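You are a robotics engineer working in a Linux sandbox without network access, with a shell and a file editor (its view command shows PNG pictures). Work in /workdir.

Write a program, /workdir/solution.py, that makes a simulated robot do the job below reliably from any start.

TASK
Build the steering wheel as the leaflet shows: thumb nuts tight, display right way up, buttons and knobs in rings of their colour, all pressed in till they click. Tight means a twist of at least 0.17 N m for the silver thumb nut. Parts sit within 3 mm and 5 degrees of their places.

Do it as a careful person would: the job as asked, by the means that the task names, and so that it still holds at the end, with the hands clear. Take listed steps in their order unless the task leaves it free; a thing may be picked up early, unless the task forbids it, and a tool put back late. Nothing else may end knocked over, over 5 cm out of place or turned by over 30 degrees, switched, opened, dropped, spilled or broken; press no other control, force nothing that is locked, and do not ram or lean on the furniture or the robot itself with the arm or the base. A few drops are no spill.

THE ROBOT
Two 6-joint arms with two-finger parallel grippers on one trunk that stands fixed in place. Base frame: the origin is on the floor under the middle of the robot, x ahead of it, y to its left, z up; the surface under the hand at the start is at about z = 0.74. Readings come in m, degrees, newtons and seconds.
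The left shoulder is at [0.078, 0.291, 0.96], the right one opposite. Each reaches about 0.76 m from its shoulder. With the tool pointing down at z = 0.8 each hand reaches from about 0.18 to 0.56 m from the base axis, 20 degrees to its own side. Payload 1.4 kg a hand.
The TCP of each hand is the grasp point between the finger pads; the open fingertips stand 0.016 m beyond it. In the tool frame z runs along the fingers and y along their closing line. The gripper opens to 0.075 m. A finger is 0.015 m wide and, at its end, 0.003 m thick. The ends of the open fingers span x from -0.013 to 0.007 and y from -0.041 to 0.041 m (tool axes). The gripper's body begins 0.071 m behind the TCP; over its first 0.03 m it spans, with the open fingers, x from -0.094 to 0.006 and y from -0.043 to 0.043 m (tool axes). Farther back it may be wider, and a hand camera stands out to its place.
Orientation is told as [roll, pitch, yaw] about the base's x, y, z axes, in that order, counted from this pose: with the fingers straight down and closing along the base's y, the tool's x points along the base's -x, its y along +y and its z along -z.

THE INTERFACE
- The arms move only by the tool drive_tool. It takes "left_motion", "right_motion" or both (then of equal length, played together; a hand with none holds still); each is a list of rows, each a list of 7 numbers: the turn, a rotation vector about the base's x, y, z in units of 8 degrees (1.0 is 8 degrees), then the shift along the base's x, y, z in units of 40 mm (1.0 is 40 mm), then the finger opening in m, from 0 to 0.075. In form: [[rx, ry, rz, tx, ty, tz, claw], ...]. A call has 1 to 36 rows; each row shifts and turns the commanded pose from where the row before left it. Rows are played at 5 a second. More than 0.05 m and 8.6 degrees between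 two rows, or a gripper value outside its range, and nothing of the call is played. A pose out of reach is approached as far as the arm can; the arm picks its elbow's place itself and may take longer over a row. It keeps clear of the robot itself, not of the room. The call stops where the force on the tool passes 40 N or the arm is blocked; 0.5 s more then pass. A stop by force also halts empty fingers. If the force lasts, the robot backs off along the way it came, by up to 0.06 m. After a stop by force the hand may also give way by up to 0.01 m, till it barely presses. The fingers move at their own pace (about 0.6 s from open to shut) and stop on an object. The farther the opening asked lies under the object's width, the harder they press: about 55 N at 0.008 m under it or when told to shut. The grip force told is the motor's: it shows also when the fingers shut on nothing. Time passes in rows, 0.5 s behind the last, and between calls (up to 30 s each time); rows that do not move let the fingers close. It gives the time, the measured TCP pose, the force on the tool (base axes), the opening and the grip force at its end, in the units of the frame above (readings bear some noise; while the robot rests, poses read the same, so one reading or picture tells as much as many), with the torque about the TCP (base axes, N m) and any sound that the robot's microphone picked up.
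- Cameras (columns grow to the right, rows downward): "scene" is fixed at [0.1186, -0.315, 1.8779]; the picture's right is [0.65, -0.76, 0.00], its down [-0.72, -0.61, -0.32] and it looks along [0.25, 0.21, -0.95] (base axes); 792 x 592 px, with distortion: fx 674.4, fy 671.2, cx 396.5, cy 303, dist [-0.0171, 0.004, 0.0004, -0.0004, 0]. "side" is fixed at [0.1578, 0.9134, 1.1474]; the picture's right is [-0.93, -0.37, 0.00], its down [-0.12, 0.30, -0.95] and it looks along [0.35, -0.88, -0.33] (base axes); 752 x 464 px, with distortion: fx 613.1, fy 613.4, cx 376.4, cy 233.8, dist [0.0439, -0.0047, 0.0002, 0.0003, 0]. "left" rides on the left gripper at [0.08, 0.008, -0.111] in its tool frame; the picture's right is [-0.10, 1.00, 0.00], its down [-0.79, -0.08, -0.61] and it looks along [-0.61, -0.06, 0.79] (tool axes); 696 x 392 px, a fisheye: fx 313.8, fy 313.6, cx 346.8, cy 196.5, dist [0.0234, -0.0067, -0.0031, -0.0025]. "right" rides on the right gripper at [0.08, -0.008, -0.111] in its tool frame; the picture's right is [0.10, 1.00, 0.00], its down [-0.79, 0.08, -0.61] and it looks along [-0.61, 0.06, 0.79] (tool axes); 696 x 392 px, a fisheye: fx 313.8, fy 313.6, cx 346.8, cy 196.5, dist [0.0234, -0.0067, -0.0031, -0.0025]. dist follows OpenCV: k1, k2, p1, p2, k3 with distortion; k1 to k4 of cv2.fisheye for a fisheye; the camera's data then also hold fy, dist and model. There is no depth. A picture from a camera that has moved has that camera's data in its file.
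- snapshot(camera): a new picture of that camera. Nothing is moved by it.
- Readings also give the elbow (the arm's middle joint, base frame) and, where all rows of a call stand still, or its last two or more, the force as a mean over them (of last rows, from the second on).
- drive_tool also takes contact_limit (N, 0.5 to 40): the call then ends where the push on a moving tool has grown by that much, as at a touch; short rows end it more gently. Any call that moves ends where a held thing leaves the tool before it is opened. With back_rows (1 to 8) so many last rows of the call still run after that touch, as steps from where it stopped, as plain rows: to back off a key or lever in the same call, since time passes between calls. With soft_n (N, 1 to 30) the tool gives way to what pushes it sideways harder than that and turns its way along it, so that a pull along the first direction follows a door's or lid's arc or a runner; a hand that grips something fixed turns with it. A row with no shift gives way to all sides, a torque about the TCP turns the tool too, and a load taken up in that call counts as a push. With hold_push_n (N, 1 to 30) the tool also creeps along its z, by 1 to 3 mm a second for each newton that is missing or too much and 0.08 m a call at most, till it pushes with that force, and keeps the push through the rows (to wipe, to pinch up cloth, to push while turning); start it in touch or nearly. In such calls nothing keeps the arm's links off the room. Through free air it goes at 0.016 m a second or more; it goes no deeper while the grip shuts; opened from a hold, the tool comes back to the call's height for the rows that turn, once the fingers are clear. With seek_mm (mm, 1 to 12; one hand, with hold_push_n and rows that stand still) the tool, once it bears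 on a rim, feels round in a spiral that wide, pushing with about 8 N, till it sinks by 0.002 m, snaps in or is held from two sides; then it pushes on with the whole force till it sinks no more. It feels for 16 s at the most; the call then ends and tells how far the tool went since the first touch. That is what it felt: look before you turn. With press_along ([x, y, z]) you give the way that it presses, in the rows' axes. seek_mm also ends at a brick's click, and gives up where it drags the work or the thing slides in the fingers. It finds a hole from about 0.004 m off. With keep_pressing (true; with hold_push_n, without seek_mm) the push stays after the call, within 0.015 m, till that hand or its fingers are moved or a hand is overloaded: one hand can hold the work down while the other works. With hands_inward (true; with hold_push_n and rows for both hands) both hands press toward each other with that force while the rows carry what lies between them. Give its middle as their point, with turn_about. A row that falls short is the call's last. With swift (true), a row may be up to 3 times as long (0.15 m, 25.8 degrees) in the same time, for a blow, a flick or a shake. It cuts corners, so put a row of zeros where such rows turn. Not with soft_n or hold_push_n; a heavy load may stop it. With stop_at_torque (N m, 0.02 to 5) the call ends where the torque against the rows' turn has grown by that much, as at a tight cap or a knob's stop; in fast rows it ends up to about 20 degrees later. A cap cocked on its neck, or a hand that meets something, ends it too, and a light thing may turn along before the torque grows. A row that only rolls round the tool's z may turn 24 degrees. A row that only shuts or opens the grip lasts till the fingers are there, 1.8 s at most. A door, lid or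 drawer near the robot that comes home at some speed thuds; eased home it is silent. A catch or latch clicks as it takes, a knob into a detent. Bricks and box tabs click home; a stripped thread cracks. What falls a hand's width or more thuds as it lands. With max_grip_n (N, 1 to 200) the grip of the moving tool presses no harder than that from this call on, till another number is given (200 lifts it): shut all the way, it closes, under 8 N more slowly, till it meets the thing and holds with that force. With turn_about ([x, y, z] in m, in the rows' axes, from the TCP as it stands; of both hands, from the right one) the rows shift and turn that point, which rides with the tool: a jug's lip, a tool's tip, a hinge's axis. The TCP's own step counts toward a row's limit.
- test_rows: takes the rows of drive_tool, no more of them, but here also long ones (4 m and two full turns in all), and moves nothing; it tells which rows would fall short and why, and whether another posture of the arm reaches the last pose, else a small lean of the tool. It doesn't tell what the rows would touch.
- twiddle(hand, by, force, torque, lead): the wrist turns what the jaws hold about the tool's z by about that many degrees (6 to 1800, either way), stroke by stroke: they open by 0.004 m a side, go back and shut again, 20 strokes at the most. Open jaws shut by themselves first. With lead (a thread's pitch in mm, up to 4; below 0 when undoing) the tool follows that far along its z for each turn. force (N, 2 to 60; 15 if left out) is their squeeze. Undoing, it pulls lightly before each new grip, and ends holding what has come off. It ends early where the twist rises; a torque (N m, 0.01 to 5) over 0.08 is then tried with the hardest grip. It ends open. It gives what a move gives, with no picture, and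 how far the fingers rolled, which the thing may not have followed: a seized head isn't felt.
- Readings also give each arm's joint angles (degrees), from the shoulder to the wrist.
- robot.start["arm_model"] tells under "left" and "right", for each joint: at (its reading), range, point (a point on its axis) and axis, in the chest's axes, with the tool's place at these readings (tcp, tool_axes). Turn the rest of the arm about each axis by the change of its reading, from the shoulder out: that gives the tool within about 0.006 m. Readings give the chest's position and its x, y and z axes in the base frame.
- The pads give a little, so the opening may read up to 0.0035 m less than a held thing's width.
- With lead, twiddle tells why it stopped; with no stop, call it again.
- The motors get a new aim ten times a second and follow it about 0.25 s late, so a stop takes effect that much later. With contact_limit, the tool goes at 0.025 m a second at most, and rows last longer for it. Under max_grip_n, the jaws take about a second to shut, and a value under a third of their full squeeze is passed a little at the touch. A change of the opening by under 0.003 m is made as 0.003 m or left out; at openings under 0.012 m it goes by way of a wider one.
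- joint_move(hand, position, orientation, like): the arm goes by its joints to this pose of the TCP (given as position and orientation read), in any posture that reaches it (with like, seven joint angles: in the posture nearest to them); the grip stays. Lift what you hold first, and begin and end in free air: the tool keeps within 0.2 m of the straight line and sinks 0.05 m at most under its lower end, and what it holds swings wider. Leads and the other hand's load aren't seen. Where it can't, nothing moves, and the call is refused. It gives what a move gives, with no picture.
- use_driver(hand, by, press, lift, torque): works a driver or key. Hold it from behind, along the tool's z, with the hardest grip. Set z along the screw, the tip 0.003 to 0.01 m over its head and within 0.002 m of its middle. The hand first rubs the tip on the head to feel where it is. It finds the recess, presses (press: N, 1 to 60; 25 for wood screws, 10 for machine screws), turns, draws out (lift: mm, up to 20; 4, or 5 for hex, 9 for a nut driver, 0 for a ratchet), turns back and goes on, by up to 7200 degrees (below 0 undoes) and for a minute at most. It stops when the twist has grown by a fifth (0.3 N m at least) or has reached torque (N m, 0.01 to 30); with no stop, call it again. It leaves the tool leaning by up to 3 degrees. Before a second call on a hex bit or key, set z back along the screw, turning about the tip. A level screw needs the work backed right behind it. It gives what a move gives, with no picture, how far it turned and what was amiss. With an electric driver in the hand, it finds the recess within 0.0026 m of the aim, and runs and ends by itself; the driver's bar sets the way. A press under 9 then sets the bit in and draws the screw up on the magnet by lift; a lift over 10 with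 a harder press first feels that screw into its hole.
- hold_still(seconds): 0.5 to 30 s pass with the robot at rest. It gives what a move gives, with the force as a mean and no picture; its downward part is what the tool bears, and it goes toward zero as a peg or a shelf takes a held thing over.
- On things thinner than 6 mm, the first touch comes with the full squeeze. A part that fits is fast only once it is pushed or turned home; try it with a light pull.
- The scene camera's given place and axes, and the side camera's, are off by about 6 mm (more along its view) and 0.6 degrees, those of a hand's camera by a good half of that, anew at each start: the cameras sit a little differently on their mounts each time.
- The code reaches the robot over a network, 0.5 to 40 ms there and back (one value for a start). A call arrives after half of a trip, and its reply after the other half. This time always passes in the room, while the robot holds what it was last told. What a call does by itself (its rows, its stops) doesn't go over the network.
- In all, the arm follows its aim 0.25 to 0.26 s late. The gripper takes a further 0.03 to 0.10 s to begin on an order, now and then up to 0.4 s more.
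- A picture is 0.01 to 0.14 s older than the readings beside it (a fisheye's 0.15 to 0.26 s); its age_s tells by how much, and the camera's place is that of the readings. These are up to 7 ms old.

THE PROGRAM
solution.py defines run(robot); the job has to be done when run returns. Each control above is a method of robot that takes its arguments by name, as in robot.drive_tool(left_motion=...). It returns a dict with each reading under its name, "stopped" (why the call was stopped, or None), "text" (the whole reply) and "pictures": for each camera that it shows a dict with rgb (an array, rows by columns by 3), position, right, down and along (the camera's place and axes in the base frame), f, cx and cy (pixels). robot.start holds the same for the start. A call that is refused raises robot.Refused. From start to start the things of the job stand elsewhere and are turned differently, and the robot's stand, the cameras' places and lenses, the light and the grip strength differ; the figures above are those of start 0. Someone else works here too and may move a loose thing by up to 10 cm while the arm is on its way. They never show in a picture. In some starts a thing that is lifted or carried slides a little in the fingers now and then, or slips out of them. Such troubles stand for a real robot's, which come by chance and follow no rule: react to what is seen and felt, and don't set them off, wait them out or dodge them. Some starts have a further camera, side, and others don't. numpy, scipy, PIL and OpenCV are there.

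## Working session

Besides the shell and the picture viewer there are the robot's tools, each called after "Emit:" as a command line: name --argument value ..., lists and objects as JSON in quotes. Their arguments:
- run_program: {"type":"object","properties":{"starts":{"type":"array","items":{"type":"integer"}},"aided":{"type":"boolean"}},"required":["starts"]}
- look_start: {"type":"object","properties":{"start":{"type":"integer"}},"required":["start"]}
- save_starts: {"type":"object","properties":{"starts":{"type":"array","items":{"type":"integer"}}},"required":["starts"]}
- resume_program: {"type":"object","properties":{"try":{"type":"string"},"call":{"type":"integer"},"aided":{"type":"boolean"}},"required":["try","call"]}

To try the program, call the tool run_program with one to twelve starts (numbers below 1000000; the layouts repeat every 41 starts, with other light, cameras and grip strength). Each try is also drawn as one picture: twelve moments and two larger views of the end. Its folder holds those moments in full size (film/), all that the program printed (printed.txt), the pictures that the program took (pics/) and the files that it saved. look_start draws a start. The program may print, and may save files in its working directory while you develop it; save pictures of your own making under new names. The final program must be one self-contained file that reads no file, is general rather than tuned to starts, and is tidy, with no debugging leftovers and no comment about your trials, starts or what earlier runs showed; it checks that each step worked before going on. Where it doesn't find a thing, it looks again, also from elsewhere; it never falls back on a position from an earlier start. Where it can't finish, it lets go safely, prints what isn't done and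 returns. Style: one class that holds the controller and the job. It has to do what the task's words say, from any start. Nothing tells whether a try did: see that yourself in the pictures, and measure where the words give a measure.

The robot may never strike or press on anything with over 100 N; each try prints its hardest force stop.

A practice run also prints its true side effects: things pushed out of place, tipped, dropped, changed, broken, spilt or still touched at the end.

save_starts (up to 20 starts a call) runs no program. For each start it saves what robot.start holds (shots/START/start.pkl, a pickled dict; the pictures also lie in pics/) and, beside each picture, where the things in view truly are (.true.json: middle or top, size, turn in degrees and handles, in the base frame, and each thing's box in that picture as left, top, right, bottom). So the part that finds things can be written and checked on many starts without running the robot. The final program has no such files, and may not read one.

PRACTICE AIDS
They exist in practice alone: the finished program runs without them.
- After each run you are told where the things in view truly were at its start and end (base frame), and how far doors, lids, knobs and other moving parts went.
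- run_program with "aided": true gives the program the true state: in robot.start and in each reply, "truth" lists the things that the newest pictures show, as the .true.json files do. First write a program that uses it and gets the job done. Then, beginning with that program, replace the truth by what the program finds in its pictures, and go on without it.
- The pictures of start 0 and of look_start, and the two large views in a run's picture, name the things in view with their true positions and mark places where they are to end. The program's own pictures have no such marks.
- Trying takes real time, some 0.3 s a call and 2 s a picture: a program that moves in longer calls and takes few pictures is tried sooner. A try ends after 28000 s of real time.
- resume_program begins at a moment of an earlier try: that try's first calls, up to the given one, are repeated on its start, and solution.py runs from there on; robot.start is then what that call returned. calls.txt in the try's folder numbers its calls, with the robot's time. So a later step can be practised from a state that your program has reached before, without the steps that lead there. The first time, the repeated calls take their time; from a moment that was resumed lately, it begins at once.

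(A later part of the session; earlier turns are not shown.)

```bash
cd /workdir && for s in 42 43 54; do echo "== $s"; grep -A32 "==== paddle bar" runs/021_start$s/log.txt | head -48 | sed 's/  */ /g; s/\[ /[/g' | grep -v "see . jig" | tail -n +10 | cut -c1-200; done
```

```text
== 42
[67] d r n8 t125 {'contact_limit': 15} F [-2.5 0.9 0.7] tz 0.01 w33.3 g0 
[68] see r paddle bar ok 0.86 n344 [-1.5 -0.5 -0.7 0. 0.2 -0. ] sd [1.8 1.7 1.9 0.3 0.4 0.3] | true [543 -164 764] y-120 t0 bel-true [12.2 -23. 0. ] y-123 t0
[69] d r n6 t127 {'contact_limit': 15} F [-2.5 -1.4 -0.3] tz 0.04 w33.3 g0 
[70] d r n6 t129 {'contact_limit': 8} F [-1.7 0.5 0.6] tz 0.03 w33.3 g0 
[71] d r n1 t130 F [0.8 -0.4 3.6] tz 0.01 w19.0 g59 
[72] d r n6 t132 F [2.4 1. -2.6] tz 0.0 w19.0 g59 
[73] see r paddle bar ok 0.87 n370 [0.4 0.5 0.8 0.4 -0. -0.2] sd [1.4 1.2 1.5 2.1 2.7 1.5] | true [542 -165 790] y-120 t1 bel-true [12.1 -21.7 2.4] y-123 t1
[73] plan_load -> sqTrue w19.0 seat
[74] d r n13 t135 F [2.9 -1.4 -1.5] tz -0.01 w19.0 g59 
[75] see r paddle bar ok 0.83/0.83 n370 [0.1 0. -0. 0.1 0. 0.1] sd [0.3 0.3 0.3 0.4 0.4 0.2] | true [452 -447 862] y-136 t1 bel-true [-3. -20.6 0.6] y-139 t1
[75] look_at_work -> (array([-1.1, -0.9, 79.2]), 'tilt 1.1')
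[76] d r n7 t137 {'contact_limit': 15} F [0. 0.4 0.1] tz 0.02 w19.0 g59 
[77] see r paddle bar ok 0.82/0.82 n370 [0.1 -0. -0. 0. 0. -0. ] sd [0.3 0.3 0.3 0.4 0.3 0.2] | true [453 -447 848] y-136 t1 bel-true [-3.4 -21. -1.8] y-139 t0
[77] look_at_work -> (array([0.3, -0.9, 65.4]), 'tilt 0.2')
[78] d r n6 t140 {'contact_limit': 15} F [-0.3 0.4 -0.6] tz -0.02 w19.0 g58 
[79] see r paddle bar ok 0.81/0.81 n370 [0. -0. -0. 0. 0. -0.] sd [0.2 0.2 0.3 0.4 0.3 0.2] | true [452 -447 836] y-135 t1 bel-true [-2.5 -21.3 -1.2] y-139 t0
[79] look_at_work -> (array([-0.2, -0.9, 53.2]), 'tilt 0.2')
[80] d r n7 t143 {'contact_limit': 15} F [0.1 0.9 0.1] tz -0.01 w19.0 g59 
[81] d r n19 t144 {'contact_limit': 4} F [-2.2 0.9 -0.4] tz 0.04 w19.0 g59 row 5: TOUCH 
[82] see r paddle bar ok WIDE 0.65/0.76 n372 [0.1 -0. 1.5 0.7 -0.2 -0.1] sd [2.8 3. 4. 6.8 6.3 3. ] | true [452 -446 825] y-135 t1 bel-true [-1.9 -19.5 -0.1] y-138 t1
--
[117] ==== paddle bar t222
[117] plan -> right cost 0.27 tool [530 -277 775 -34 0 12] rel pitch 8 w20.0 seat
[118] d r n17 t226 F [2.4 -0.1 0.4] tz -0.02 w75.0 g0 
[119] spot r paddle bar 0.89 p0.97 e0.84 r0 [561 -187 762 -126 0] | true [547 -164 764] y-123 t0 bel-true [14. -22.5 0. ] y-126 t0
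[120] d r n14 t230 F [-3.7 -1. -1. ] tz 0.01 w75.0 g0 
[121] see r paddle bar ok 0.95 n198 [-3.4 0.5 -1.1 0.1 0.3 -0.3] sd [4.3 4.8 3.9 0.5 0.7 0.7] | true [547 -164 764] y-123 t0 bel-true [12.4 -22.5 0. ] y-126 t0
[121] plan -> right cost 0.28 tool [529 -272 775 -36 8 0] rel pitch 8 w20.0 seat
[122] d r n8 t232 F [0. 0.1 1.5] tz 0.01 w33.2 g0 
[123] see r paddle bar ok 0.91 n308 [0.1 -1.9 -0.6 0. 0.1 0. ] sd [2.9 2.9 2.8 0.4 0.5 0.4] | true [547 -164 764] y-123 t0 bel-true [12.8 -23.5 0. ] y-126 t0
[124] d r n8 t235 {'contact_limit': 15} F [0.3 0.2 0.8] tz 0.01 w33.2 g0 
[125] see r paddle bar ok 0.89 n347 [-0.4 -0.4 -0.1 0.1 0.1 0. ] sd [1.6 1.4 1.8 0.2 0.4 0.2] | true [547 -164 764] y-123 t0 bel-true [12.9 -23.7 0. ] y-126 t0
[126] d r n6 t236 {'contact_limit': 15} F [-2.7 -0.1 0.8] tz 0.03 w33.2 g0 
[127] d r n6 t238 {'contact_limit': 8} F [-1.9 0.2 -0.2] tz 0.02 w33.2 g0 
[128] d r n1 t239 F [0.5 -0.5 3.3] tz 0.04 w19.0 g59 
== 43
[61] d l n10 t120 F [2. -0.6 -0.1] tz 0.03 w74.9 g0 
[62] see l left fingers ok 0.63/0.63 n314 [0. -0. -0. 0. 0. -0.] sd [0.2 0.2 0.3 0.1 0.1 0.2] 
[63] d l n10 t123 F [0.2 -0.6 0.1] tz 0.0 w74.9 g0 
[64] see l left fingers ok 0.66/0.66 n314 [0. -0. 0. 0. 0. -0.] sd [0.2 0.2 0.2 0.1 0.1 0.2] 
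[65] d l n3 t126 F [2.1 -0.7 -0.7] tz 0.01 w74.9 g0 
[66] see l left fingers ok 0.65/0.65 n314 [0. -0. 0. 0. -0. -0.] sd [0.1 0.2 0.2 0.1 0.1 0.1] 
[67] d l n22 t131 F [2.1 -1.2 -0.2] tz -0.04 w74.9 g0 
[68] spot l paddle bar 0.86 p0.92 e0.88 r0 [406 357 762 -103 0] | true [411 355 764] y-103 t0 bel-true [-4.9 1.9 -0.1] y-103 t0
[69] d l n16 t136 F [-1.1 -1.2 -0.4] tz 0.02 w74.9 g0 
[70] see l paddle bar ok 0.91 n194 [-0.4 -0.3 -5.7 1. 0.7 -0.5] sd [4.7 4. 3.2 0.5 0.7 0.7] | true [411 355 764] y-103 t0 bel-true [-0.7 -1. -0.1] y-103 t0
[70] plan -> left cost 0.32 tool [405 445 775 -13 20 0] rel pitch 20 w20.0 seat
[71] d l n7 t138 F [0.1 0.8 0.5] tz 0.02 w33.4 g0 
[72] see l paddle bar ok 0.79/0.79 n273 [1.1 1.4 -1.4 0.7 0.2 0.4] sd [3.2 2.9 2.3 0.4 0.6 0.5] | true [411 355 764] y-103 t0 bel-true [0.2 -1.8 -0.2] y-103 t0
[73] d l n7 t140 {'contact_limit': 15} F [-0.7 0.3 0.1] tz -0.01 w33.4 g0 
[74] see l paddle bar ok 0.73/0.73 n289 [-1.9 -0.4 -0.6 0.2 0.3 -0. ] sd [1.8 1.4 1.4 0.3 0.4 0.3] | true [411 355 764] y-103 t0 bel-true [0.4 -2. -0.1] y-103 t0
[75] d l n6 t143 {'contact_limit': 15} F [0.2 -1.1 0.1] tz -0.01 w33.4 g0 
[76] d l n6 t144 {'contact_limit': 8} F [-0.6 -0.7 0.9] tz -0.02 w33.4 g0 
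[77] d l n1 t145 F [-2. -0.3 2.5] tz -0.06 w19.0 g55 
--
[123] ==== paddle bar t245
[123] plan -> left cost 0.33 tool [406 445 775 -14 28 -11] rel pitch 20 w20.0 seat
[124] d l n13 t248 F [0.1 0.5 -1. ] tz -0.04 w74.9 g0 
[125] spot l paddle bar 0.89 p0.95 e0.87 r0 [402 355 762 -114 0] | true [404 355 764] y-115 t0 bel-true [-2. -0.3 -0.1] y-114 t0
[126] d l n16 t252 F [1.4 0.2 0.7] tz 0.02 w74.9 g0 
[127] see l paddle bar ok 0.92 n193 [0.2 1.2 -2.6 0.8 0.4 -0.3] sd [4.6 4. 2.9 0.5 0.7 0.7] | true [404 355 764] y-115 t0 bel-true [-0.2 -1.8 -0.1] y-115 t0
[127] plan -> left cost 0.33 tool [417 443 775 -25 20 0] rel pitch 20 w20.0 seat
[128] d l n7 t254 F [-1.8 -0.7 0.1] tz -0.06 w33.1 g0 
[129] see l paddle bar ok 0.78/0.78 n275 [0.2 2. -1.6 0.4 0.3 0.1] sd [3.1 2.8 2.2 0.4 0.6 0.5] | true [404 355 764] y-115 t0 bel-true [0.5 -1.7 -0.1] y-114 t0
[130] d l n7 t257 {'contact_limit': 15} F [-0.7 0. 0.9] tz -0.03 w33.1 g0 
[131] see l paddle bar ok 0.72/0.72 n288 [-0.9 0.3 -0.3 0.1 0.2 0. ] sd [1.7 1.3 1.3 0.3 0.4 0.3] | true [404 355 764] y-115 t0 bel-true [0.5 -1.8 -0.1] y-114 t0
[132] d l n6 t259 {'contact_limit': 15} F [-0.2 0.5 0.6] tz -0.05 w33.1 g0 
[133] d l n6 t261 {'contact_limit': 8} F [0.2 -0.4 0.7] tz 0.01 w33.1 g0 
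[134] d l n1 t262 F [-0.1 -0.1 2. ] tz -0.02 w19.0 g54 
== 54
[89] d r n8 t182 {'contact_limit': 15} F [-0.2 -0.5 1.3] tz 0.0 w32.6 g0 
[90] see r paddle bar ok 0.80/0.80 n299 [0.2 -0.4 0.2 -0.1 0.2 -0.1] sd [1.7 1.6 2.2 0.3 0.3 0.2] | true [364 185 764] y-78 t0 bel-true [5.9 7. 0.2] y-77 t0
[91] d r n6 t184 {'contact_limit': 15} F [0.1 0.5 0.7] tz -0.02 w32.6 g0 
[92] d r n6 t186 {'contact_limit': 8} F [-0.5 -0.1 0.2] tz -0.01 w32.6 g0 
[93] d r n1 t187 F [-2. -2.2 1.3] tz 0.02 w19.2 g57 
[94] d r n6 t189 F [0.4 0.9 -1. ] tz 0.01 w19.2 g57 
[95] see r paddle bar ok 0.75/0.75 n277 [0.7 0.8 0.3 0.1 0.2 -0. ] sd [1.5 1. 1.5 1.6 2.9 1.5] | true [364 185 788] y-78 t1 bel-true [6.4 6.6 2.7] y-77 t1
[95] plan_load -> sqTrue w19.2 seat
[96] d r n15 t193 F [4. 1. -1.9] tz -0.06 w19.2 g57 
[97] see r paddle bar ok 0.70/0.71 n277 [0.1 -0. 0. -0. -0. 0. ] sd [0.4 0.3 0.4 0.3 0.5 0.3] | true [535 -147 864] y-91 t1 bel-true [13.6 8.8 -0. ] y-90 t1
[97] look_at_work -> (array([-0.9, -1.6, 82. ]), 'tilt 1.3')
[98] d r n7 t195 {'contact_limit': 15} F [0.7 0.2 -0.5] tz -0.04 w19.2 g57 
[99] see r paddle bar ok 0.74/0.74 n277 [-0. 0. -0.1 0. 0. 0.1] sd [0.3 0.2 0.3 0.2 0.5 0.3] | true [535 -146 847] y-90 t0 bel-true [14.2 9. -0.6] y-89 t1
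[99] look_at_work -> (array([-0.5, -0.7, 65.1]), 'tilt 0.4')
[100] d r n6 t198 {'contact_limit': 15} F [-1.7 0.5 -0.3] tz 0.0 w19.2 g57 
[101] see r paddle bar ok 0.72/0.73 n277 [-0. 0. -0.1 0. 0.1 0.1] sd [0.3 0.2 0.3 0.2 0.5 0.2] | true [536 -146 835] y-90 t0 bel-true [13.9 9.4 0.2] y-89 t0
[101] look_at_work -> (array([0.5, -0.5, 53.7]), 'tilt 0.4')
[102] d r n7 t200 {'contact_limit': 15} F [-0.6 -0.5 0.6] tz 0.02 w19.2 g57 
[103] d r n19 t201 {'contact_limit': 4} F [-2.2 -1.3 -1.2] tz -0.01 w19.2 g57 row 4: TOUCH 
[104] see r paddle bar ok 0.71/0.71 n277 [0. 0.1 0.1 0.1 -0. 0. ] sd [0.3 0.2 0.3 0.2 0.5 0.2] | true [536 -143 826] y-90 t1 bel-true [15.2 8. -0.3] y-89 t1
--
[139] ==== paddle bar t275
[139] plan -> None
[140] d r n28 t281 F [0.7 -1.7 1.1] tz -0.02 w30.1 g0 
[141] d l n26 t287 F [-2.2 1.5 -0.2] tz -0.02 w74.9 g0 
[142] see l left fingers ok 0.64/0.64 n310 [4.2 -4.9 -1.5 0. -0.1 -0.1] sd [3.2 3.1 3.9 0.3 0.3 0.3] 
[143] d l n10 t290 F [-2. 3.5 -0.8] tz -0.02 w74.9 g0 
[144] see l left fingers ok 0.66/0.66 n310 [-0. 0. 0. 0. -0. 0.] sd [0.5 0.3 0.5 0.1 0.2 0.2] 
[145] d l n5 t292 F [1.9 -3.5 -0.7] tz -0.02 w74.9 g0 
[146] see l left fingers ok 0.66/0.66 n310 [-0. -0. 0.1 -0. -0. -0. ] sd [0.3 0.2 0.3 0.1 0.1 0.2] 
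[147] d l n10 t295 F [1.8 -0.8 0.6] tz 0.0 w74.9 g0 
[148] see l left fingers ok 0.67/0.67 n310 [-0. 0. 0. -0. 0. -0.] sd [0.2 0.2 0.3 0.1 0.1 0.2] 
```

View /workdir/v/a.png

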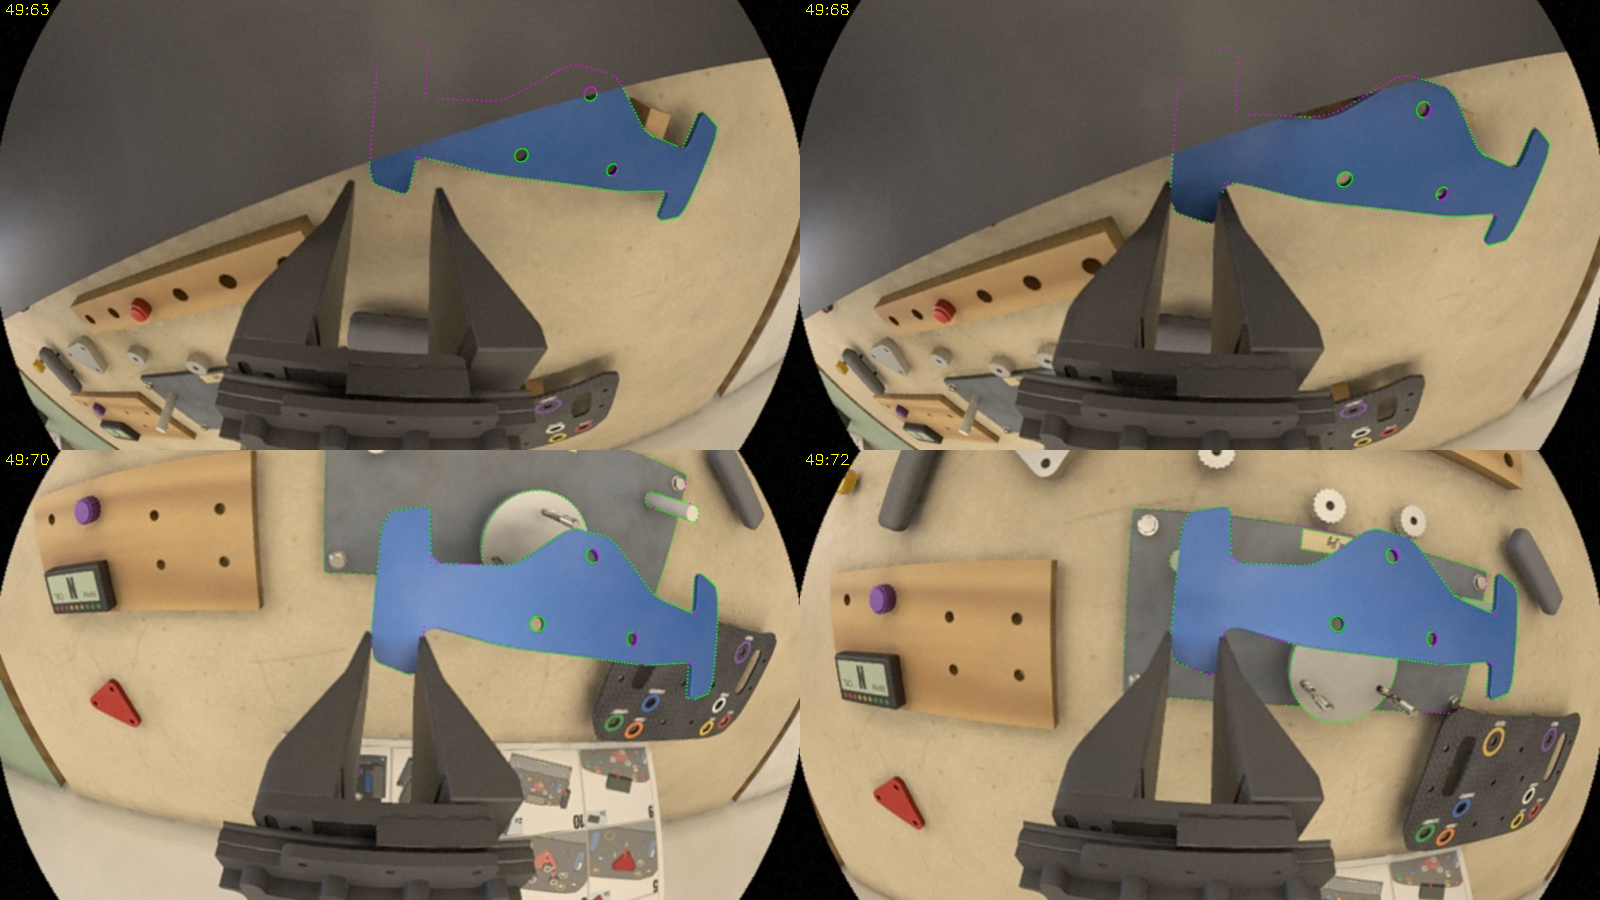

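```bash
cd /workdir && dev/L 021 42 80 100 170; echo; dev/L 021 54 102 118 170 | grep -v "see r paddle"; echo; dev/L 021 43 80 100 170| grep -v "see l paddle"
```

```text
[80] d r n7 t143 {'contact_limit': 15} F [0.1 0.9 0.1] tz -0.01 w19.0 g59 
[81] d r n19 t144 {'contact_limit': 4} F [-2.2 0.9 -0.4] tz 0.04 w19.0 g59 row 5: TOUCH 
[82] see r paddle bar ok WIDE 0.65/0.76 n372 [0.1 -0. 1.5 0.7 -0.2 -0.1] sd [2.8 3. 4. 6.8 6.3 3.] | true [452 -446 825] y-135 t1 bel-true [-1.9 -19.5 -0.1] y-138 t1
[82] see r jig ok 0.77/0.79 n129 [-2.6 -0.9 3.5 -0.4 -0.1 -0.2] sd [3.7 3.8 3.2 0.5 0.6 0.5] 
[82] look_at_work -> (([2.8, 2.1, 39.6]), 'tilt 1.3')
[82] height_over_seat -> 39.6
[83] d r n2 t154 {'hold_push_n': 8, 'seek_mm': 4} F [-0.9 -0.7 4.4] tz 0.03 w19.0 g58 row 2: it sank and bears again, or is held from two sides {'went since the first tou
[84] see r paddle bar ok WIDE 0.16/0.78 n287 [-0.4 -0.7 10.3 6.6 -0.5 -0.] sd [2.8 3. 4. 6.8 6.2 3.] | true [454 -447 788] y-135 t9 bel-true [-3. -20.2 -0.9] y-138 t9
[84] see r jig ok 0.71/0.73 n151 [-0. 1.1 -0.4 -0.3 0.6 0.2] sd [3.8 4.1 3.6 0.6 0.7 0.6] 
[84] look_at_work -> (([0.9, -1.2, 5.7]), 'tilt 9.7')
[84] height_over_seat -> 5.7
[85] d r n6 t157 {'hold_push_n': 2} F [-0.8 0.5 1.5] tz 0.01 w19.0 g59 
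[86] d r n16 t161 F [0.3 -0.3 -1.8] tz 0.03 w19.0 g59 
[87] see r paddle bar ok WIDE 0.12/0.74 n379 [-0.1 -0.6 9.9 6.6 -0.6 0.1] sd [2.7 3. 4. 6.8 6.2 3.] | true [453 -447 856] y-135 t9 bel-true [-3.2 -21.3 0.7] y-138 t9
[87] see r jig ok 0.85 n148 [-0.5 -0.5 1.3 -0.1 -0.1 -0.] sd [3.3 3.3 2.8 0.5 0.5 0.4] 
[87] look_at_work -> (([0.7, -0.6, 73.5]), 'tilt 9.0')
[88] d r n11 t164 {'contact_limit': 15} F [1.9 -0.6 -1.1] tz 0.03 w19.0 g59 
[89] see r paddle bar ok 0.79/0.79 n380 [0. -0. -0.1 0. 0. -0.] sd [0.3 0.3 0.3 0.4 0.4 0.3] | true [448 -446 842] y-135 t0 bel-true [-1.9 -20.2 -0.5] y-138 t1
[89] see r jig ok 0.75/0.75 n127 [-0.8 -0.1 1.7 -0.2 0.1 -0.2] sd [2.5 2.5 2.2 0.3 0.4 0.4] 
[89] look_at_work -> (([-3.1, 0.5, 58.]), 'tilt 0.9')
[90] d r n4 t166 {'contact_limit': 15} F [1.7 -0.9 -0.6] tz 0.04 w19.0 g59 
[91] see r paddle bar ok 0.78/0.79 n380 [0. -0. -0.1 -0.1 -0.1 0.] sd [0.3 0.3 0.3 0.4 0.3 0.2] | true [449 -446 835] y-135 t1 bel-true [-0.8 -19.6 -2.4] y-138 t0
[91] see r jig ok 0.70/0.73 n112 [-1. -0.5 0.6 -0.1 -0.1 -0.2] sd [1.7 1.6 1.4 0.2 0.3 0.3] 
[91] look_at_work -> (([-0.9, 1.6, 50.1]), 'tilt 0.2')
[92] d r n6 t169 {'contact_limit': 15} F [0.5 -0.2 -0.5] tz 0.0 w19.0 g59 
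[93] d r n19 t171 {'contact_limit': 4} F [-1.7 0.3 -0.1] tz 0.0 w19.0 g59 row 6: TOUCH 
[94] see r paddle bar ok WIDE 0.67/0.75 n377 [-0. 0.1 1.3 0.8 0.1 -0.1] sd [2.8 3. 4. 6.8 6.2 3.1] | true [451 -447 826] y-135 t1 bel-true [-0.2 -20.4 -3.8] y-138 t0
[94] see r jig ok 0.69/0.70 n106 [-0.6 -0.6 -1.3 -0. -0.1 0.2] sd [3.8 3.8 3.2 0.5 0.6 0.5] 
[94] look_at_work -> (([1.4, -0.2, 41.6]), 'tilt 0.4')
[94] height_over_seat -> 41.6
[95] d r n2 t178 {'hold_push_n': 8, 'seek_mm': 6} F [-0.8 0.1 4.3] tz -0.09 w19.2 g58 row 2: it sank and bears again, or is held from two sides {'went since the first tou
[96] see r paddle bar ok WIDE 0.14/0.77 n326 [-0.8 -1.9 11.3 6.3 -2.6 -0.1] sd [2.7 3. 4. 6.8 6.2 3.] | true [454 -448 818] y-136 t15 bel-true [-1.7 -20.3 -3.6] y-139 t15
[96] see r jig ok 0.60/0.65 n131 [1. 0.3 -6.4 0.2 -0.6 1.1] sd [4. 4.3 3.6 0.6 0.7 0.6] 
[96] look_at_work -> (([2. , -1.3, 38.9]), 'tilt 14.8')
[96] height_over_seat -> 38.9
[97] d r n6 t181 {'hold_push_n': 2} F [-0.8 0.7 1.6] tz -0.01 w19.2 g59 
[98] d r n13 t184 F [0.5 -0.5 -2.3] tz -0.01 w19.2 g59 
[99] see r paddle bar ok WIDE 0.12/0.72 n382 [-0.7 -1.9 11.2 6.2 -2.7 -0.2] sd [2.7 3. 4. 6.9 6.2 3.] | true [453 -448 871] y-136 t15 bel-true [-1.4 -20.1 -0.6] y-139 t15
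[99] see r jig ok 0.89 n182 [1. 0.5 -0.3 -0. -0.1 0.1] sd [3.3 3.4 2.9 0.5 0.5 0.4] 
[99] look_at_work -> (([1. , -1.6, 88.9]), 'tilt 15.0')
[100] d r n16 t188 {'contact_limit': 15} F [0.6 -0.3 -0.1] tz 0.01 w19.2 g59 

[102] d r n7 t200 {'contact_limit': 15} F [-0.6 -0.5 0.6] tz 0.02 w19.2 g57 
[103] d r n19 t201 {'contact_limit': 4} F [-2.2 -1.3 -1.2] tz -0.01 w19.2 g57 row 4: TOUCH 
[104] see r jig ok 0.93 n340 [1.7 0.1 0.7 -0.1 -0.2 -0.] sd [4.1 3.7 4. 0.4 0.7 0.5] 
[104] look_at_work -> (([-0.2, 1.6, 42.9]), 'tilt 0.6')
[104] height_over_seat -> 42.9
[105] d r n2 t210 {'hold_push_n': 8, 'seek_mm': 4} F [0.1 -0.9 3.6] tz 0.0 w19.2 g57 row 2: it sank and bears again, or is held from two sides {'went since the first tou'
[106] see r jig ok 0.90 n378 [0.7 -0.5 -0.1 -0.2 -0.1 -0.1] sd [4.5 4.2 4.6 0.5 0.8 0.6] 
[106] look_at_work -> (([1.6, 0.5, 6.7]), 'tilt 10.4')
[106] height_over_seat -> 6.7
[107] d r n6 t212 {'hold_push_n': 2} F [-0.4 -0.1 1.7] tz -0.03 w19.2 g57 
[108] d r n16 t215 F [-0.2 0.4 -2.] tz 0.0 w19.2 g57 
[109] see r jig ok 0.95 n345 [0. -0.7 1.2 -0.1 -0. -0.1] sd [3.7 3.2 3.5 0.3 0.6 0.4] 
[109] look_at_work -> (([1.4, 0.1, 75.1]), 'tilt 9.9')
[110] d r n12 t219 {'contact_limit': 15} F [-3.2 -1.2 -0.8] tz 0.03 w19.2 g57 
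[111] see r jig ok 0.96 n333 [-0.9 0.1 -0.7 -0.2 0.1 0.] sd [3.2 3. 3.1 0.3 0.5 0.4] 
[111] look_at_work -> (([0.6, -0.2, 64.7]), 'tilt 0.3')
[112] d r n6 t221 {'contact_limit': 15} F [-1.3 -0.8 -0.1] tz 0.0 w19.2 g57 
[113] see r jig ok 0.94 n340 [0.3 0.6 0.1 -0. -0.1 -0.] sd [1.4 1. 1.5 0.2 0.3 0.2] 
[113] look_at_work -> (([-2.5, -1.3, 52.9]), 'tilt 0.8')
[114] d r n7 t224 {'contact_limit': 15} F [0.9 1.1 -0.6] tz 0.04 w19.2 g58 
[115] d r n19 t225 {'contact_limit': 4} F [-3.6 -0.7 -1.3] tz -0.02 w19.2 g57 row 4: TOUCH 
[116] see r jig ok 0.94 n346 [0.5 0.1 0.5 -0. -0.1 0.] sd [4. 3.6 3.9 0.4 0.7 0.5] 
[116] look_at_work -> (([0.1, -0.2, 42.7]), 'tilt 0.4')
[116] height_over_seat -> 42.7
[117] d r n2 t233 {'hold_push_n': 8, 'seek_mm': 6} F [0.1 -0.1 3.5] tz 0.04 w19.2 g57 row 2: it sank and bears again, or is held from two sides {'went since the first tou
[118] see r jig ok 0.89 n376 [-0. -0.2 0. -0.1 -0.1 -0.] sd [4.4 4.2 4.6 0.5 0.8 0.6] 
[118] look_at_work -> (([1.3, 0.5, 6.4]), 'tilt 10.7')
[118] height_over_seat -> 6.4

[80] d l n16 t151 F [0. 0. -0.6] tz -0.04 w19.0 g55 
[81] see l jig ok 0.87 n301 [0.4 -0.6 0.8 -0.2 -0. 0.5] sd [4.7 4.9 5.1 0.5 0.7 0.6] 
[81] look_at_work -> (([-2.8, 0.2, 81.2]), 'tilt 0.8')
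[82] d l n7 t154 {'contact_limit': 15} F [2.5 -1.3 -1.5] tz -0.01 w19.0 g55 
[83] see l jig ok 0.85 n351 [1. 0.1 1.5 -0.2 -0.1 -0.] sd [2.2 2.3 2.6 0.3 0.4 0.3] 
[83] look_at_work -> (([-3.3, 2.1, 55.1]), 'tilt 1.5')
[84] d l n4 t156 {'contact_limit': 15} F [4.3 -1.2 -1.1] tz 0.0 w19.0 g55 
[85] see l jig ok 0.87 n348 [-0.5 -0.2 0.6 -0.1 0.1 0.] sd [1.8 1.7 2.2 0.2 0.3 0.2] 
[85] look_at_work -> (([-2.5, 1.7, 45.8]), 'tilt 1.1')
[86] d l n5 t158 {'contact_limit': 15} F [4.1 -1.6 -0.9] tz -0.02 w19.0 g56 
[87] d l n19 t162 {'contact_limit': 4} F [-1.5 0.2 -0.4] tz 0.01 w19.0 g55 
[88] see l jig ok 0.81/0.81 n375 [-0.4 0.2 -0.9 0. 0.1 -0.] sd [4.3 4.5 5.3 0.5 0.7 0.6] 
[88] look_at_work -> (([1.6, 0.1, 4.3]), 'tilt 0.8')
[88] height_over_seat -> 4.3
[89] d l n2 t167 {'hold_push_n': 8, 'seek_mm': 4} F [-0.4 0.6 5.5] tz -0.02 w19.0 g55 row 2: it sank and bears again, or is held from two sides {'went since the first tou
[90] see l jig ok 0.83/0.83 n386 [-0.6 -0.2 -0.5 0.1 0.1 -0.] sd [4.8 5. 5.8 0.6 0.8 0.7] 
[90] look_at_work -> (([1.3, -0.3, 6.5]), 'tilt 10.1')
[90] height_over_seat -> 6.5
[91] d l n6 t169 {'hold_push_n': 2} F [-1.6 0.6 1.7] tz -0.03 w19.0 g56 
[92] d l n17 t173 F [0. -0.5 -1.4] tz -0.03 w19.0 g55 
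[93] see l jig ok 0.86 n323 [-0.3 -0.5 1. -0. -0. 0.] sd [3.9 3.8 4.5 0.4 0.6 0.5] 
[93] look_at_work -> (([0.3, 1.3, 70.8]), 'tilt 9.1')
[94] d l n11 t176 {'contact_limit': 15} F [-3.4 2. -0.8] tz 0.0 w19.0 g56 
[95] see l jig ok 0.87 n333 [-1.2 -1.7 -1. 0.1 0.1 -0.2] sd [3.4 3.4 3.9 0.4 0.5 0.4] 
[95] look_at_work -> (([2.6, 0.5, 66.]), 'tilt 0.6')
[96] d l n6 t179 {'contact_limit': 15} F [2.7 -0.8 -1.] tz -0.02 w19.0 g55 
[97] see l jig ok 0.85 n352 [1.1 -0.3 1.8 -0.1 -0.2 -0.] sd [2. 1.9 2.5 0.2 0.3 0.2] 
[97] look_at_work -> (([-4.6, 0.8, 45.1]), 'tilt 1.5')
[98] d l n6 t181 {'contact_limit': 15} F [-0.9 0.4 -1.4] tz 0.0 w19.0 g55 
[99] d l n19 t182 {'contact_limit': 4} F [-2.5 1.4 -2.2] tz -0.03 w19.0 g55 row 4: TOUCH 
[100] see l jig ok 0.87 n359 [-1.9 2. -1. 0.1 0.4 0.1] sd [4.1 4. 5. 0.5 0.7 0.5] 
[100] look_at_work -> (([-0.5, -1.4, 44.8]), 'tilt 0.3')
[100] height_over_seat -> 44.8
```

```bash
cd /workdir && grep -n "TROUBLE" runs/021_start67/log.txt | cut -c1-120; n=$(grep "seat of the white" runs/021_start67/log.txt | head -1 | tr -d '[]' | awk '{print $1}'); dev/L 021 67 $((n-12)) $n 200
```

```text
721:[504] TROUBLE in confirm the thumb nut 3 does not sit at its seat
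843:[574] TROUBLE in insert the thumb nut 3 does not go in
945:[631] TROUBLE in insert the thumb nut 3 does not go in
1132:[759] TROUBLE in insert the seat of the white button does not show
1350:[904] TROUBLE in insert the seat of the blue button does not show
1412:[942] TROUBLE in insert the seat of the yellow button does not show
1507:[1001] TROUBLE in insert the seat of the orange button does not show
1623:[1071] TROUBLE in insert the seat of the red button does not show
1711:[1128] TROUBLE in advance the green button did not click
1788:[1173] TROUBLE in insert the seat of the white button does not show
[747] see l white button NO 0.00 n0 [0. 0. 0. 0. 0. 0.] sd [1.5 1.6 1.5 1.8 1.5 2.4] | true [617 129 844] y140 t25 bel-true [4.7 -16.1 6.4] y-45 t3
[747] see l wheel plate NO 0.00 n0 [0. 0. 0. 0. 0. 0.] sd [3.1 3.4 4.2 0.3 0.7 0.5] | true [598 55 800] y-90 t0 bel-true [-5. -5.1 -0.6] y-90 t0
[747] look_at_work -> (([3.7, 1. , 48.5]), 'tilt 3.5')
[748] d l n19 t1814 {'contact_limit': 15} F [-1.2 0.6 3.7] tz 0.1 w16.3 g59 row 10: TOUCH 
[749] d l n19 t1816 {'contact_limit': 4} F [0.4 -0.3 -0.4] tz -0.02 w16.3 g59 row 4: TOUCH 
[750] see l white button NO 0.00 n0 [0. 0. 0. 0. 0. 0.] sd [1.5 1.6 1.5 1.8 1.5 2.4] | true [617 129 845] y140 t26 bel-true [4.7 -15.9 7.6] y-45 t4
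[750] see l wheel plate NO 0.00 n0 [0. 0. 0. 0. 0. 0.] sd [4.3 4.7 6. 0.4 1. 0.7] | true [598 55 800] y-90 t0 bel-true [-5. -5.1 -0.6] y-90 t0
[750] look_at_work -> (([3.7, 1.2, 50.8]), 'tilt 4.0')
[750] height_over_seat -> 50.8
[751] d l n2 t1825 {'hold_push_n': 8, 'seek_mm': 4} F [-2.5 1.5 8.1] tz 0.01 w16.3 g59 row 2: it sank and bears again, or is held from two sides {'went since the first tou': [-0.0003, 0.0003, -0.0122]
[752] see l white button NO 0.00 n0 [0. 0. 0. 0. 0. 0.] sd [1.7 1.6 1.3 1.7 1.6 2.4] | true [616 130 831] y142 t19 bel-true [6.8 -12.6 5.1] y-42 t3
[752] see l wheel plate NO 0.00 n0 [0. 0. 0. 0. 0. 0.] sd [4.4 4.9 6.1 0.4 1. 0.7] | true [598 55 800] y-90 t0 bel-true [-5. -5.1 -0.6] y-90 t0
[752] look_at_work -> (([4.7, 5.5, 34.2]), 'tilt 2.7')
[752] height_over_seat -> 34.2
[753] d l n6 t1826 {'hold_push_n': 2} F [-2.5 1.3 4.9] tz 0.01 w16.3 g59 
[754] d l n4 t1828 F [1. -0.5 -0.8] tz -0.01 w16.3 g59 
[755] see l white button NO 0.00 n0 [0. 0. 0. 0. 0. 0.] sd [1.7 1.6 1.3 1.7 1.6 2.4] | true [617 133 834] y143 t19 bel-true [6.5 -15.2 6.3] y-41 t2
[755] see l wheel plate NO 0.00 n0 [0. 0. 0. 0. 0. 0.] sd [3.4 3.6 4.9 0.3 0.8 0.5] | true [598 55 800] y-90 t0 bel-true [-5. -5.1 -0.6] y-90 t0
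[755] look_at_work -> (([5.4, 6. , 38.5]), 'tilt 2.3')
[756] d l n7 t1830 {'contact_limit': 15} F [-1.5 2.7 3.8] tz 0.08 w16.3 g59 row 7: TOUCH 
[757] see l white button NO 0.00 n0 [0. 0. 0. 0. 0. 0.] sd [1.6 1.6 1.4 1.8 1.5 2.4] | true [615 129 837] y140 t22 bel-true [5.1 -15.7 6.] y-44 t1
[757] see l wheel plate NO 0.00 n0 [0. 0. 0. 0. 0. 0.] sd [3.5 3.7 4.9 0.3 0.8 0.6] | true [598 55 800] y-90 t0 bel-true [-5. -5.1 -0.6] y-90 t0
[757] look_at_work -> (([2.1, 1.5, 41.2]), 'tilt 0.6')
[758] d l n7 t1831 {'contact_limit': 15} F [1.4 -0.3 2.2] tz -0.06 w16.3 g59 row 5: TOUCH 
[759] see l white button NO 0.00 n0 [0. 0. 0. 0. 0. 0.] sd [1.5 1.6 1.5 1.9 1.6 2.4] | true [617 129 841] y140 t24 bel-true [4.4 -16.4 6.5] y-45 t2
[759] see l wheel plate NO 0.00 n0 [0. 0. 0. 0. 0. 0.] sd [3.5 3.7 5. 0.3 0.8 0.6] | true [598 55 800] y-90 t0 bel-true [-5. -5.1 -0.6] y-90 t0
[759] look_at_work -> (([3.4, 0.7, 45.7]), 'tilt 2.5')
[759] distrust 
[759] TROUBLE in insert the seat of the white button does not show
[759] recover 
```

```bash
cd /workdir && dev/L 021 67 718 746 170; dev/M 021 67 732 734 736 747 cols=2 w=700 2>&1 | tail -1
```

```text
[718] d l n22 t1746 {'swift': True} F [-3. 2.9 -0.3] tz 0.02 w36.2 g0 
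[719] d l n23 t1751 {'swift': True, 'stop_at_torque': 0.3} F [-3.4 -0.8 -2.] tz 0.07 w21.4 g28 
[720] d l n22 t1756 {'swift': True} F [-3.1 3.1 0.] tz -0.02 w36.5 g0 
[721] d l n23 t1761 {'swift': True, 'stop_at_torque': 0.3} F [-2.3 -1.3 -0.8] tz 0.19 w21.8 g29 
[722] d l n22 t1766 {'swift': True} F [1.9 -2.4 -1.6] tz -0.03 w35.8 g0 
[723] d l n23 t1772 {'swift': True, 'stop_at_torque': 0.3} F [-3. -1.5 -3.7] tz 0.23 w21.4 g20 
[724] d l n16 t1776 {'swift': True} F [-1.9 1.5 0.1] tz -0.02 w36.5 g0 
[725] d l n7 t1777 {'swift': True} F [-0.1 -2.3 4.8] tz 0.45 w21.8 g59 
[726] d l n1 t1778 F [-0.5 -0.8 1.9] tz 0.04 w35.5 g0 
[727] d l n6 t1780 F [0.4 -0.1 -1.2] tz 0.01 w35.5 g0 
[728] see l wheel plate ok 0.92 n526 [0.9 1. 0.9 -0. -0.1 0.1] sd [3.6 4.2 4.9 0.5 0.6 0.6] | true [598 55 800] y-90 t0 bel-true [-5.1 -5.1 -0.7] y-90 t0
[728] seen_at_seat -> (([-0.2, 0.1, 0.5, 0. , 0.5, 0.]), '| true [561 55 816] y-153 t0 bel-true [-5.1 -5.1 -0.2] y-90 t0')
[728] ==== white button t1780
[728] plan -> left cost 0.55 tool [309 -22 760 -104 -20 0] rel pitch 70 w18.0 seat
[729] d l n12 t1783 F [0.5 1. 0.7] tz -0.03 w74.6 g0 
[730] see l rack ok 0.99 n265 [-0.6 -2.4 -2. -0.2 0.2 -0.1] sd [3. 3.7 2.7 0.5 0.5 0.5] 
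[730] spot l white button 0.79 p0.82 e0.91 r0 [313 -9 749 -102 90] | true [318 -7 749] y74 t90 bel-true [-5.6 -2.6 -0.] y-102 t90
[731] d l n16 t1788 F [-0.1 0.3 -0.1] tz 0.05 w74.6 g0 
[732] see l rack ok 1.00 n159 [0.8 0.1 -1.5 0. -0. -0.2] sd [3.3 4. 3. 0.6 0.5 0.5] 
[732] see l white button ok 0.73/0.74 n123 [-0.8 0.4 0.6 -1. -3.3 0.] sd [0.7 0.6 0.9 2.5 7.7 1.] | true [318 -7 749] y74 t90 bel-true [-6. -2.4 0.1] y-18 t90
[732] plan -> left cost 0.46 tool [308 -22 760 -106 -20 0] rel pitch 70 w18.0 seat
[733] d l n8 t1790 F [-1. 2.4 0.1] tz -0.04 w31.0 g0 
[734] see l white button ok 0.93 n134 [-1.3 2.9 -1.5 1.4 4.8 0.1] sd [2.7 3.2 2.7 2.1 5.9 0.8] | true [318 -7 749] y74 t90 bel-true [-6. -2.3 0.2] y-173 t90
[735] d l n7 t1793 {'contact_limit': 15} F [-0.8 1.3 0.6] tz -0.02 w31.0 g0 
[736] see l white button ok 0.86 n150 [0.9 -0.5 -4.2 0. -0.4 0.2] sd [1.3 1.7 2.1 1.6 4.3 0.6] | true [318 -7 749] y74 t90 bel-true [-6. -2.4 0.1] y-178 t90
[737] d l n6 t1794 {'contact_limit': 15} F [0. 1.4 0.4] tz -0.02 w31.0 g0 
[738] d l n6 t1796 {'contact_limit': 8} F [-1.5 -0.3 6.1] tz -0.04 w31.0 g0 
[739] d l n1 t1797 F [-1.6 -1.8 6.2] tz 0.01 w16.6 g59 
[740] d l n7 t1799 F [0.3 -0.9 -0.9] tz -0.02 w16.3 g59 
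[741] see l white button ok 0.90 n121 [-0.1 0.4 -1.4 1.2 -0.3 0.1] sd [1.1 1.5 1.5 2.9 1.7 1.5] | true [318 -5 774] y161 t90 bel-true [-6.5 -2.8 -0.3] y61 t91
[741] plan_load -> sqTrue w16.3 seat
[742] d l n23 t1804 F [-0.2 -0.5 1.6] tz 0.01 w16.3 g59 
[743] see l white button ok WIDE 0.59/0.67 n130 [5.1 -4.8 0. 15.2 13.8 -0.4] sd [3. 3. 4. 6.7 6.8 2.6] | true [616 129 849] y140 t0 bel-true [6.8 -17.1 0.4] y-45 t22
[743] see l wheel plate ok 0.54/0.55 n487 [1.2 -1.1 1.3 -0.2 -0.5 -0.2] sd [3.5 3.6 4.4 0.3 0.7 0.5] | true [598 55 800] y-90 t0 bel-true [-5. -5.1 -0.6] y-90 t0
[743] look_at_work -> (([3.7, 1.1, 46.1]), 'tilt 22.0')
[744] d l n21 t1810 {'contact_limit': 15} F [-4.1 2.7 9.4] tz 0.04 w16.3 g58 
[745] see l white button NO 0.00 n0 [0. 0. 0. 0. 0. 0.] sd [1.5 1.6 1.4 1.7 1.4 2.4] | true [616 128 839] y140 t23 bel-true [4.7 -16.7 4.6] y-45 t1
[745] see l wheel plate NO 0.00 n0 [0. 0. 0. 0. 0. 0.] sd [2.9 3.2 3.9 0.3 0.6 0.5] | true [598 55 800] y-90 t0 bel-true [-5. -5.1 -0.6] y-90 t0
[745] look_at_work -> (([2.7, -0.6, 41.7]), 'tilt 1.2')
[746] d l n6 t1812 {'contact_limit': 15} F [-0.8 0.7 3.4] tz 0.02 w16.3 g59 row 5: TOUCH 
```

```bash
cd /workdir && dev/M 021 67 741 743 745 747 cols=2 w=800 2>&1 | tail -1
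```

```text
(no output)
```

View /workdir/v/a.png

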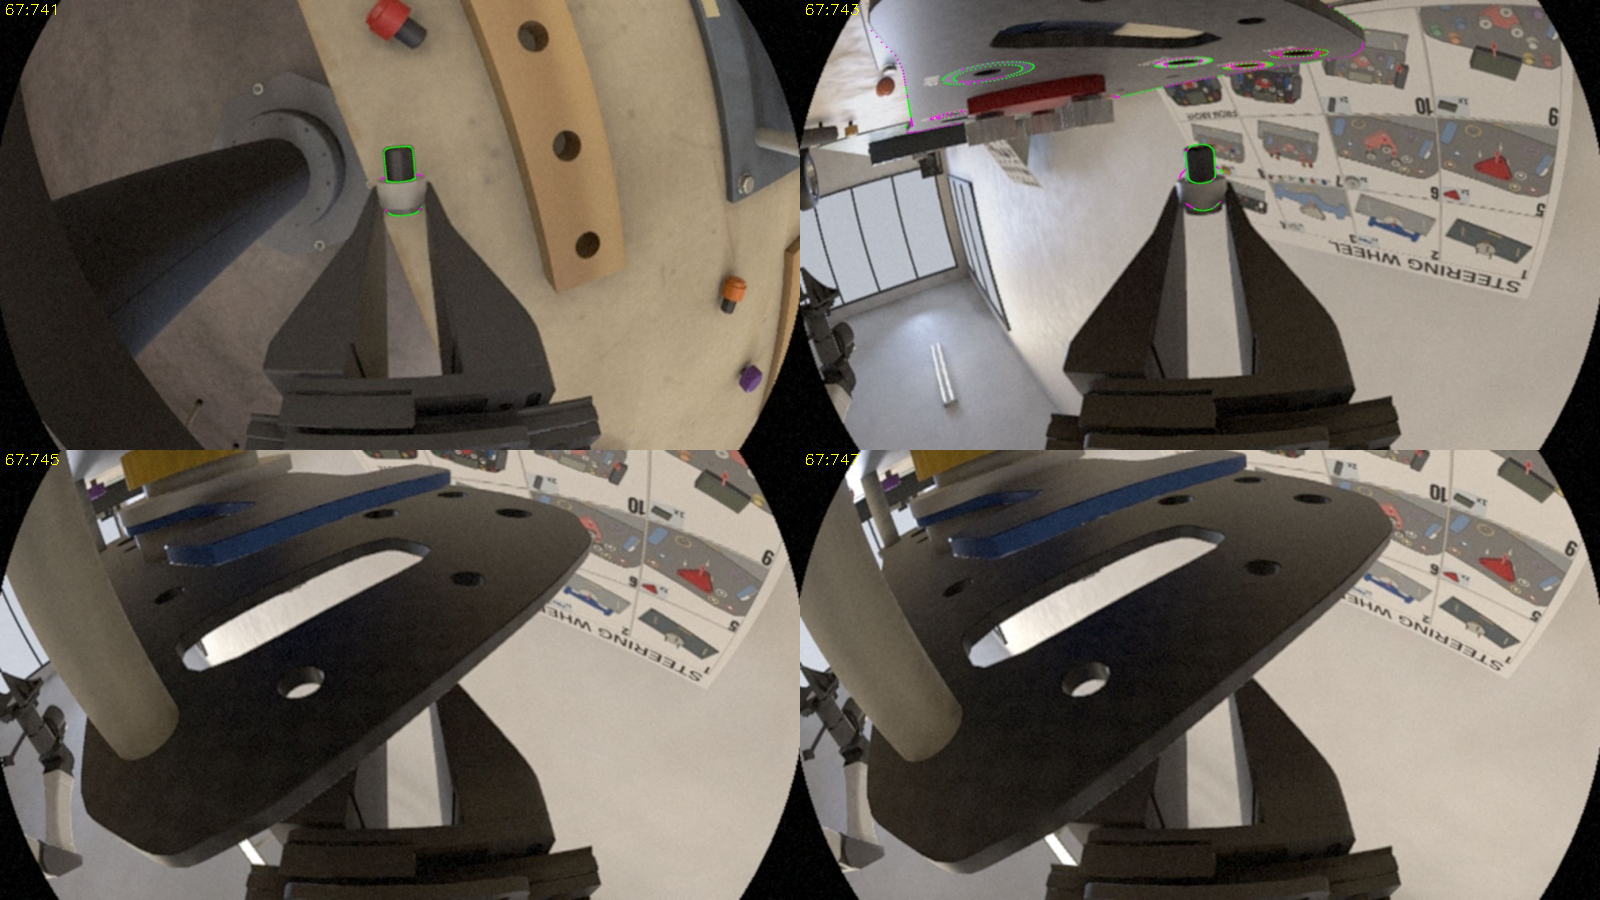

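```bash
cd /workdir && python - <<'E'
import re,glob,numpy as np
rows=[]
for f in sorted(glob.glob('runs/021_*/log.txt')):
    s=f.split('start')[1].split('/')[0]; prev={}
    for l in open(f):
        m=re.match(r'\[(\d+)\]\s+see (\w) (.*?) (ok|NO)( WIDE)? ([\d./-]+) n(\d+) \[(.*?)\] sd \[(.*?)\] \| true \[(.*?)\] y(\S+) t(\S+) bel-true \[(.*?)\] y(\S+) t(\S+)',l)
        if not m: continue
        n,h,name,ok,wide,mer,cnt,step,sd,tr,ty,tt,bt,by,btl=m.groups(); bt=np.array(bt.split(),float)
        if wide and 'bar' not in name and 'wheel' not in name:
            a,b=map(float,mer.split('/')); st=np.array(step.split(),float)
            rows.append((b-a,f"{s}:{n} {name[:13]:13} {mer} d{np.linalg.norm(st[:3]):.1f} a{np.linalg.norm(st[3:]):.0f} tilt true {tt} bel {btl} (before {prev.get(name,(0,0,0))[1]}/{prev.get(name,(0,0,0))[2]}) errchange {np.linalg.norm(bt-prev.get(name,(bt,))[0]):.1f}"))
        prev[name]=(bt,tt,btl)
rows.sort()
print(len(rows))
for r in rows[::2]: print(r[1])
E
```

```text
74
41:455 blue button   0.63/0.71 d0.3 a2 tilt true 1 bel 2 (before 2/1) errchange 3.9
67:743 white button  0.59/0.67 d7.0 a21 tilt true 0 bel 22 (before 90/91) errchange 19.5
68:628 yellow button 0.84/0.92 d2.3 a4 tilt true 8 bel 5 (before 10/2) errchange 1.6
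41:596 red button    0.65/0.74 d2.8 a2 tilt true 1 bel 2 (before 1/0) errchange 3.4
44:740 red button    0.85/0.94 d2.3 a13 tilt true 19 bel 15 (before 10/5) errchange 48.1
68:337 thumb nut 3   0.80/0.89 d2.0 a8 tilt true 0 bel 7 (before 1/1) errchange 2.1
81:900 white button  0.76/0.85 d6.0 a13 tilt true 2 bel 16 (before 14/13) errchange 8.3
50:702 white button  0.58/0.67 d3.9 a22 tilt true 4 bel 24 (before 91/88) errchange 16.0
44:952 purple knob   0.60/0.70 d0.7 a2 tilt true 1 bel 1 (before 1/1) errchange 3.5
81:941 blue button   0.67/0.77 d0.2 a1 tilt true 3 bel 1 (before 2/2) errchange 2.9
41:410 white button  0.66/0.77 d8.0 a10 tilt true 2 bel 9 (before 76/75) errchange 8.3
43:937 red button    0.48/0.59 d0.7 a2 tilt true 3 bel 1 (before 1/1) errchange 2.2
44:1055 purple knob   0.48/0.59 d6.9 a5 tilt true 2 bel 4 (before 2/1) errchange 8.6
67:154 clamp plate   0.40/0.51 d0.8 a1 tilt true 1 bel 1 (before 0/0) errchange 4.7
81:937 blue button   0.69/0.80 d1.0 a5 tilt true 4 bel 6 (before 90/87) errchange 10.4
67:1113 green button  0.75/0.87 d0.7 a2 tilt true 3 bel 3 (before 2/0) errchange 1.8
67:1071 red button    0.71/0.85 d10.9 a5 tilt true 9 bel 5 (before 7/2) errchange 11.3
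67:518 thumb nut 3   0.52/0.67 d3.6 a23 tilt true 22 bel 24 (before 22/0) errchange 3.3
81:1083 white button  0.59/0.74 d3.3 a13 tilt true 1 bel 12 (before 1/0) errchange 3.3
44:1057 purple knob   0.43/0.59 d5.9 a2 tilt true 2 bel 3 (before 2/4) errchange 3.3
50:616 green button  0.65/0.81 d1.4 a12 tilt true 2 bel 10 (before 1/0) errchange 3.7
44:738 red button    0.78/0.95 d1.8 a6 tilt true 10 bel 5 (before 11/7) errchange 88.3
44:1090 purple knob   0.36/0.53 d7.6 a10 tilt true 1 bel 9 (before 2/9) errchange 2.0
67:1157 white button  0.60/0.77 d5.0 a23 tilt true 2 bel 24 (before 90/90) errchange 15.9
81:917 white button  0.71/0.88 d11.6 a3 tilt true 62 bel 70 (before 8/3) errchange 36.1
67:907 blue button   0.57/0.75 d6.1 a19 tilt true 95 bel 92 (before 25/3) errchange 9.7
44:549 white button  0.37/0.56 d3.2 a16 tilt true 32 bel 17 (before 33/2) errchange 1.7
50:577 red button    0.64/0.84 d2.0 a4 tilt true 1 bel 3 (before 1/0) errchange 5.5
43:1203 purple knob   0.61/0.83 d4.8 a7 tilt true 3 bel 3 (before 1/1) errchange 4.8
44:961 purple knob   0.43/0.68 d8.7 a12 tilt true 2 bel 11 (before 5/13) errchange 3.2
44:533 white button  0.32/0.60 d6.2 a11 tilt true 19 bel 5 (before 18/7) errchange 6.9
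44:959 purple knob   0.42/0.72 d9.3 a12 tilt true 5 bel 13 (before 5/2) errchange 9.2
44:973 purple knob   0.35/0.66 d5.1 a4 tilt true 3 bel 5 (before 2/1) errchange 5.8
67:997 orange button 0.30/0.63 d5.7 a40 tilt true 49 bel 40 (before 42/6) errchange 5.8
67:181 thumb nut 1   0.12/0.53 d1.6 a5 tilt true 3 bel 5 (before 2/1) errchange 2.1
44:839 white button  0.09/0.53 d4.9 a4 tilt true 5 bel 8 (before 3/1) errchange 13.8
44:64 spacer        0.30/0.82 d15.9 a1 tilt true 0 bel 0 (before 0/0) errchange 0.0
```

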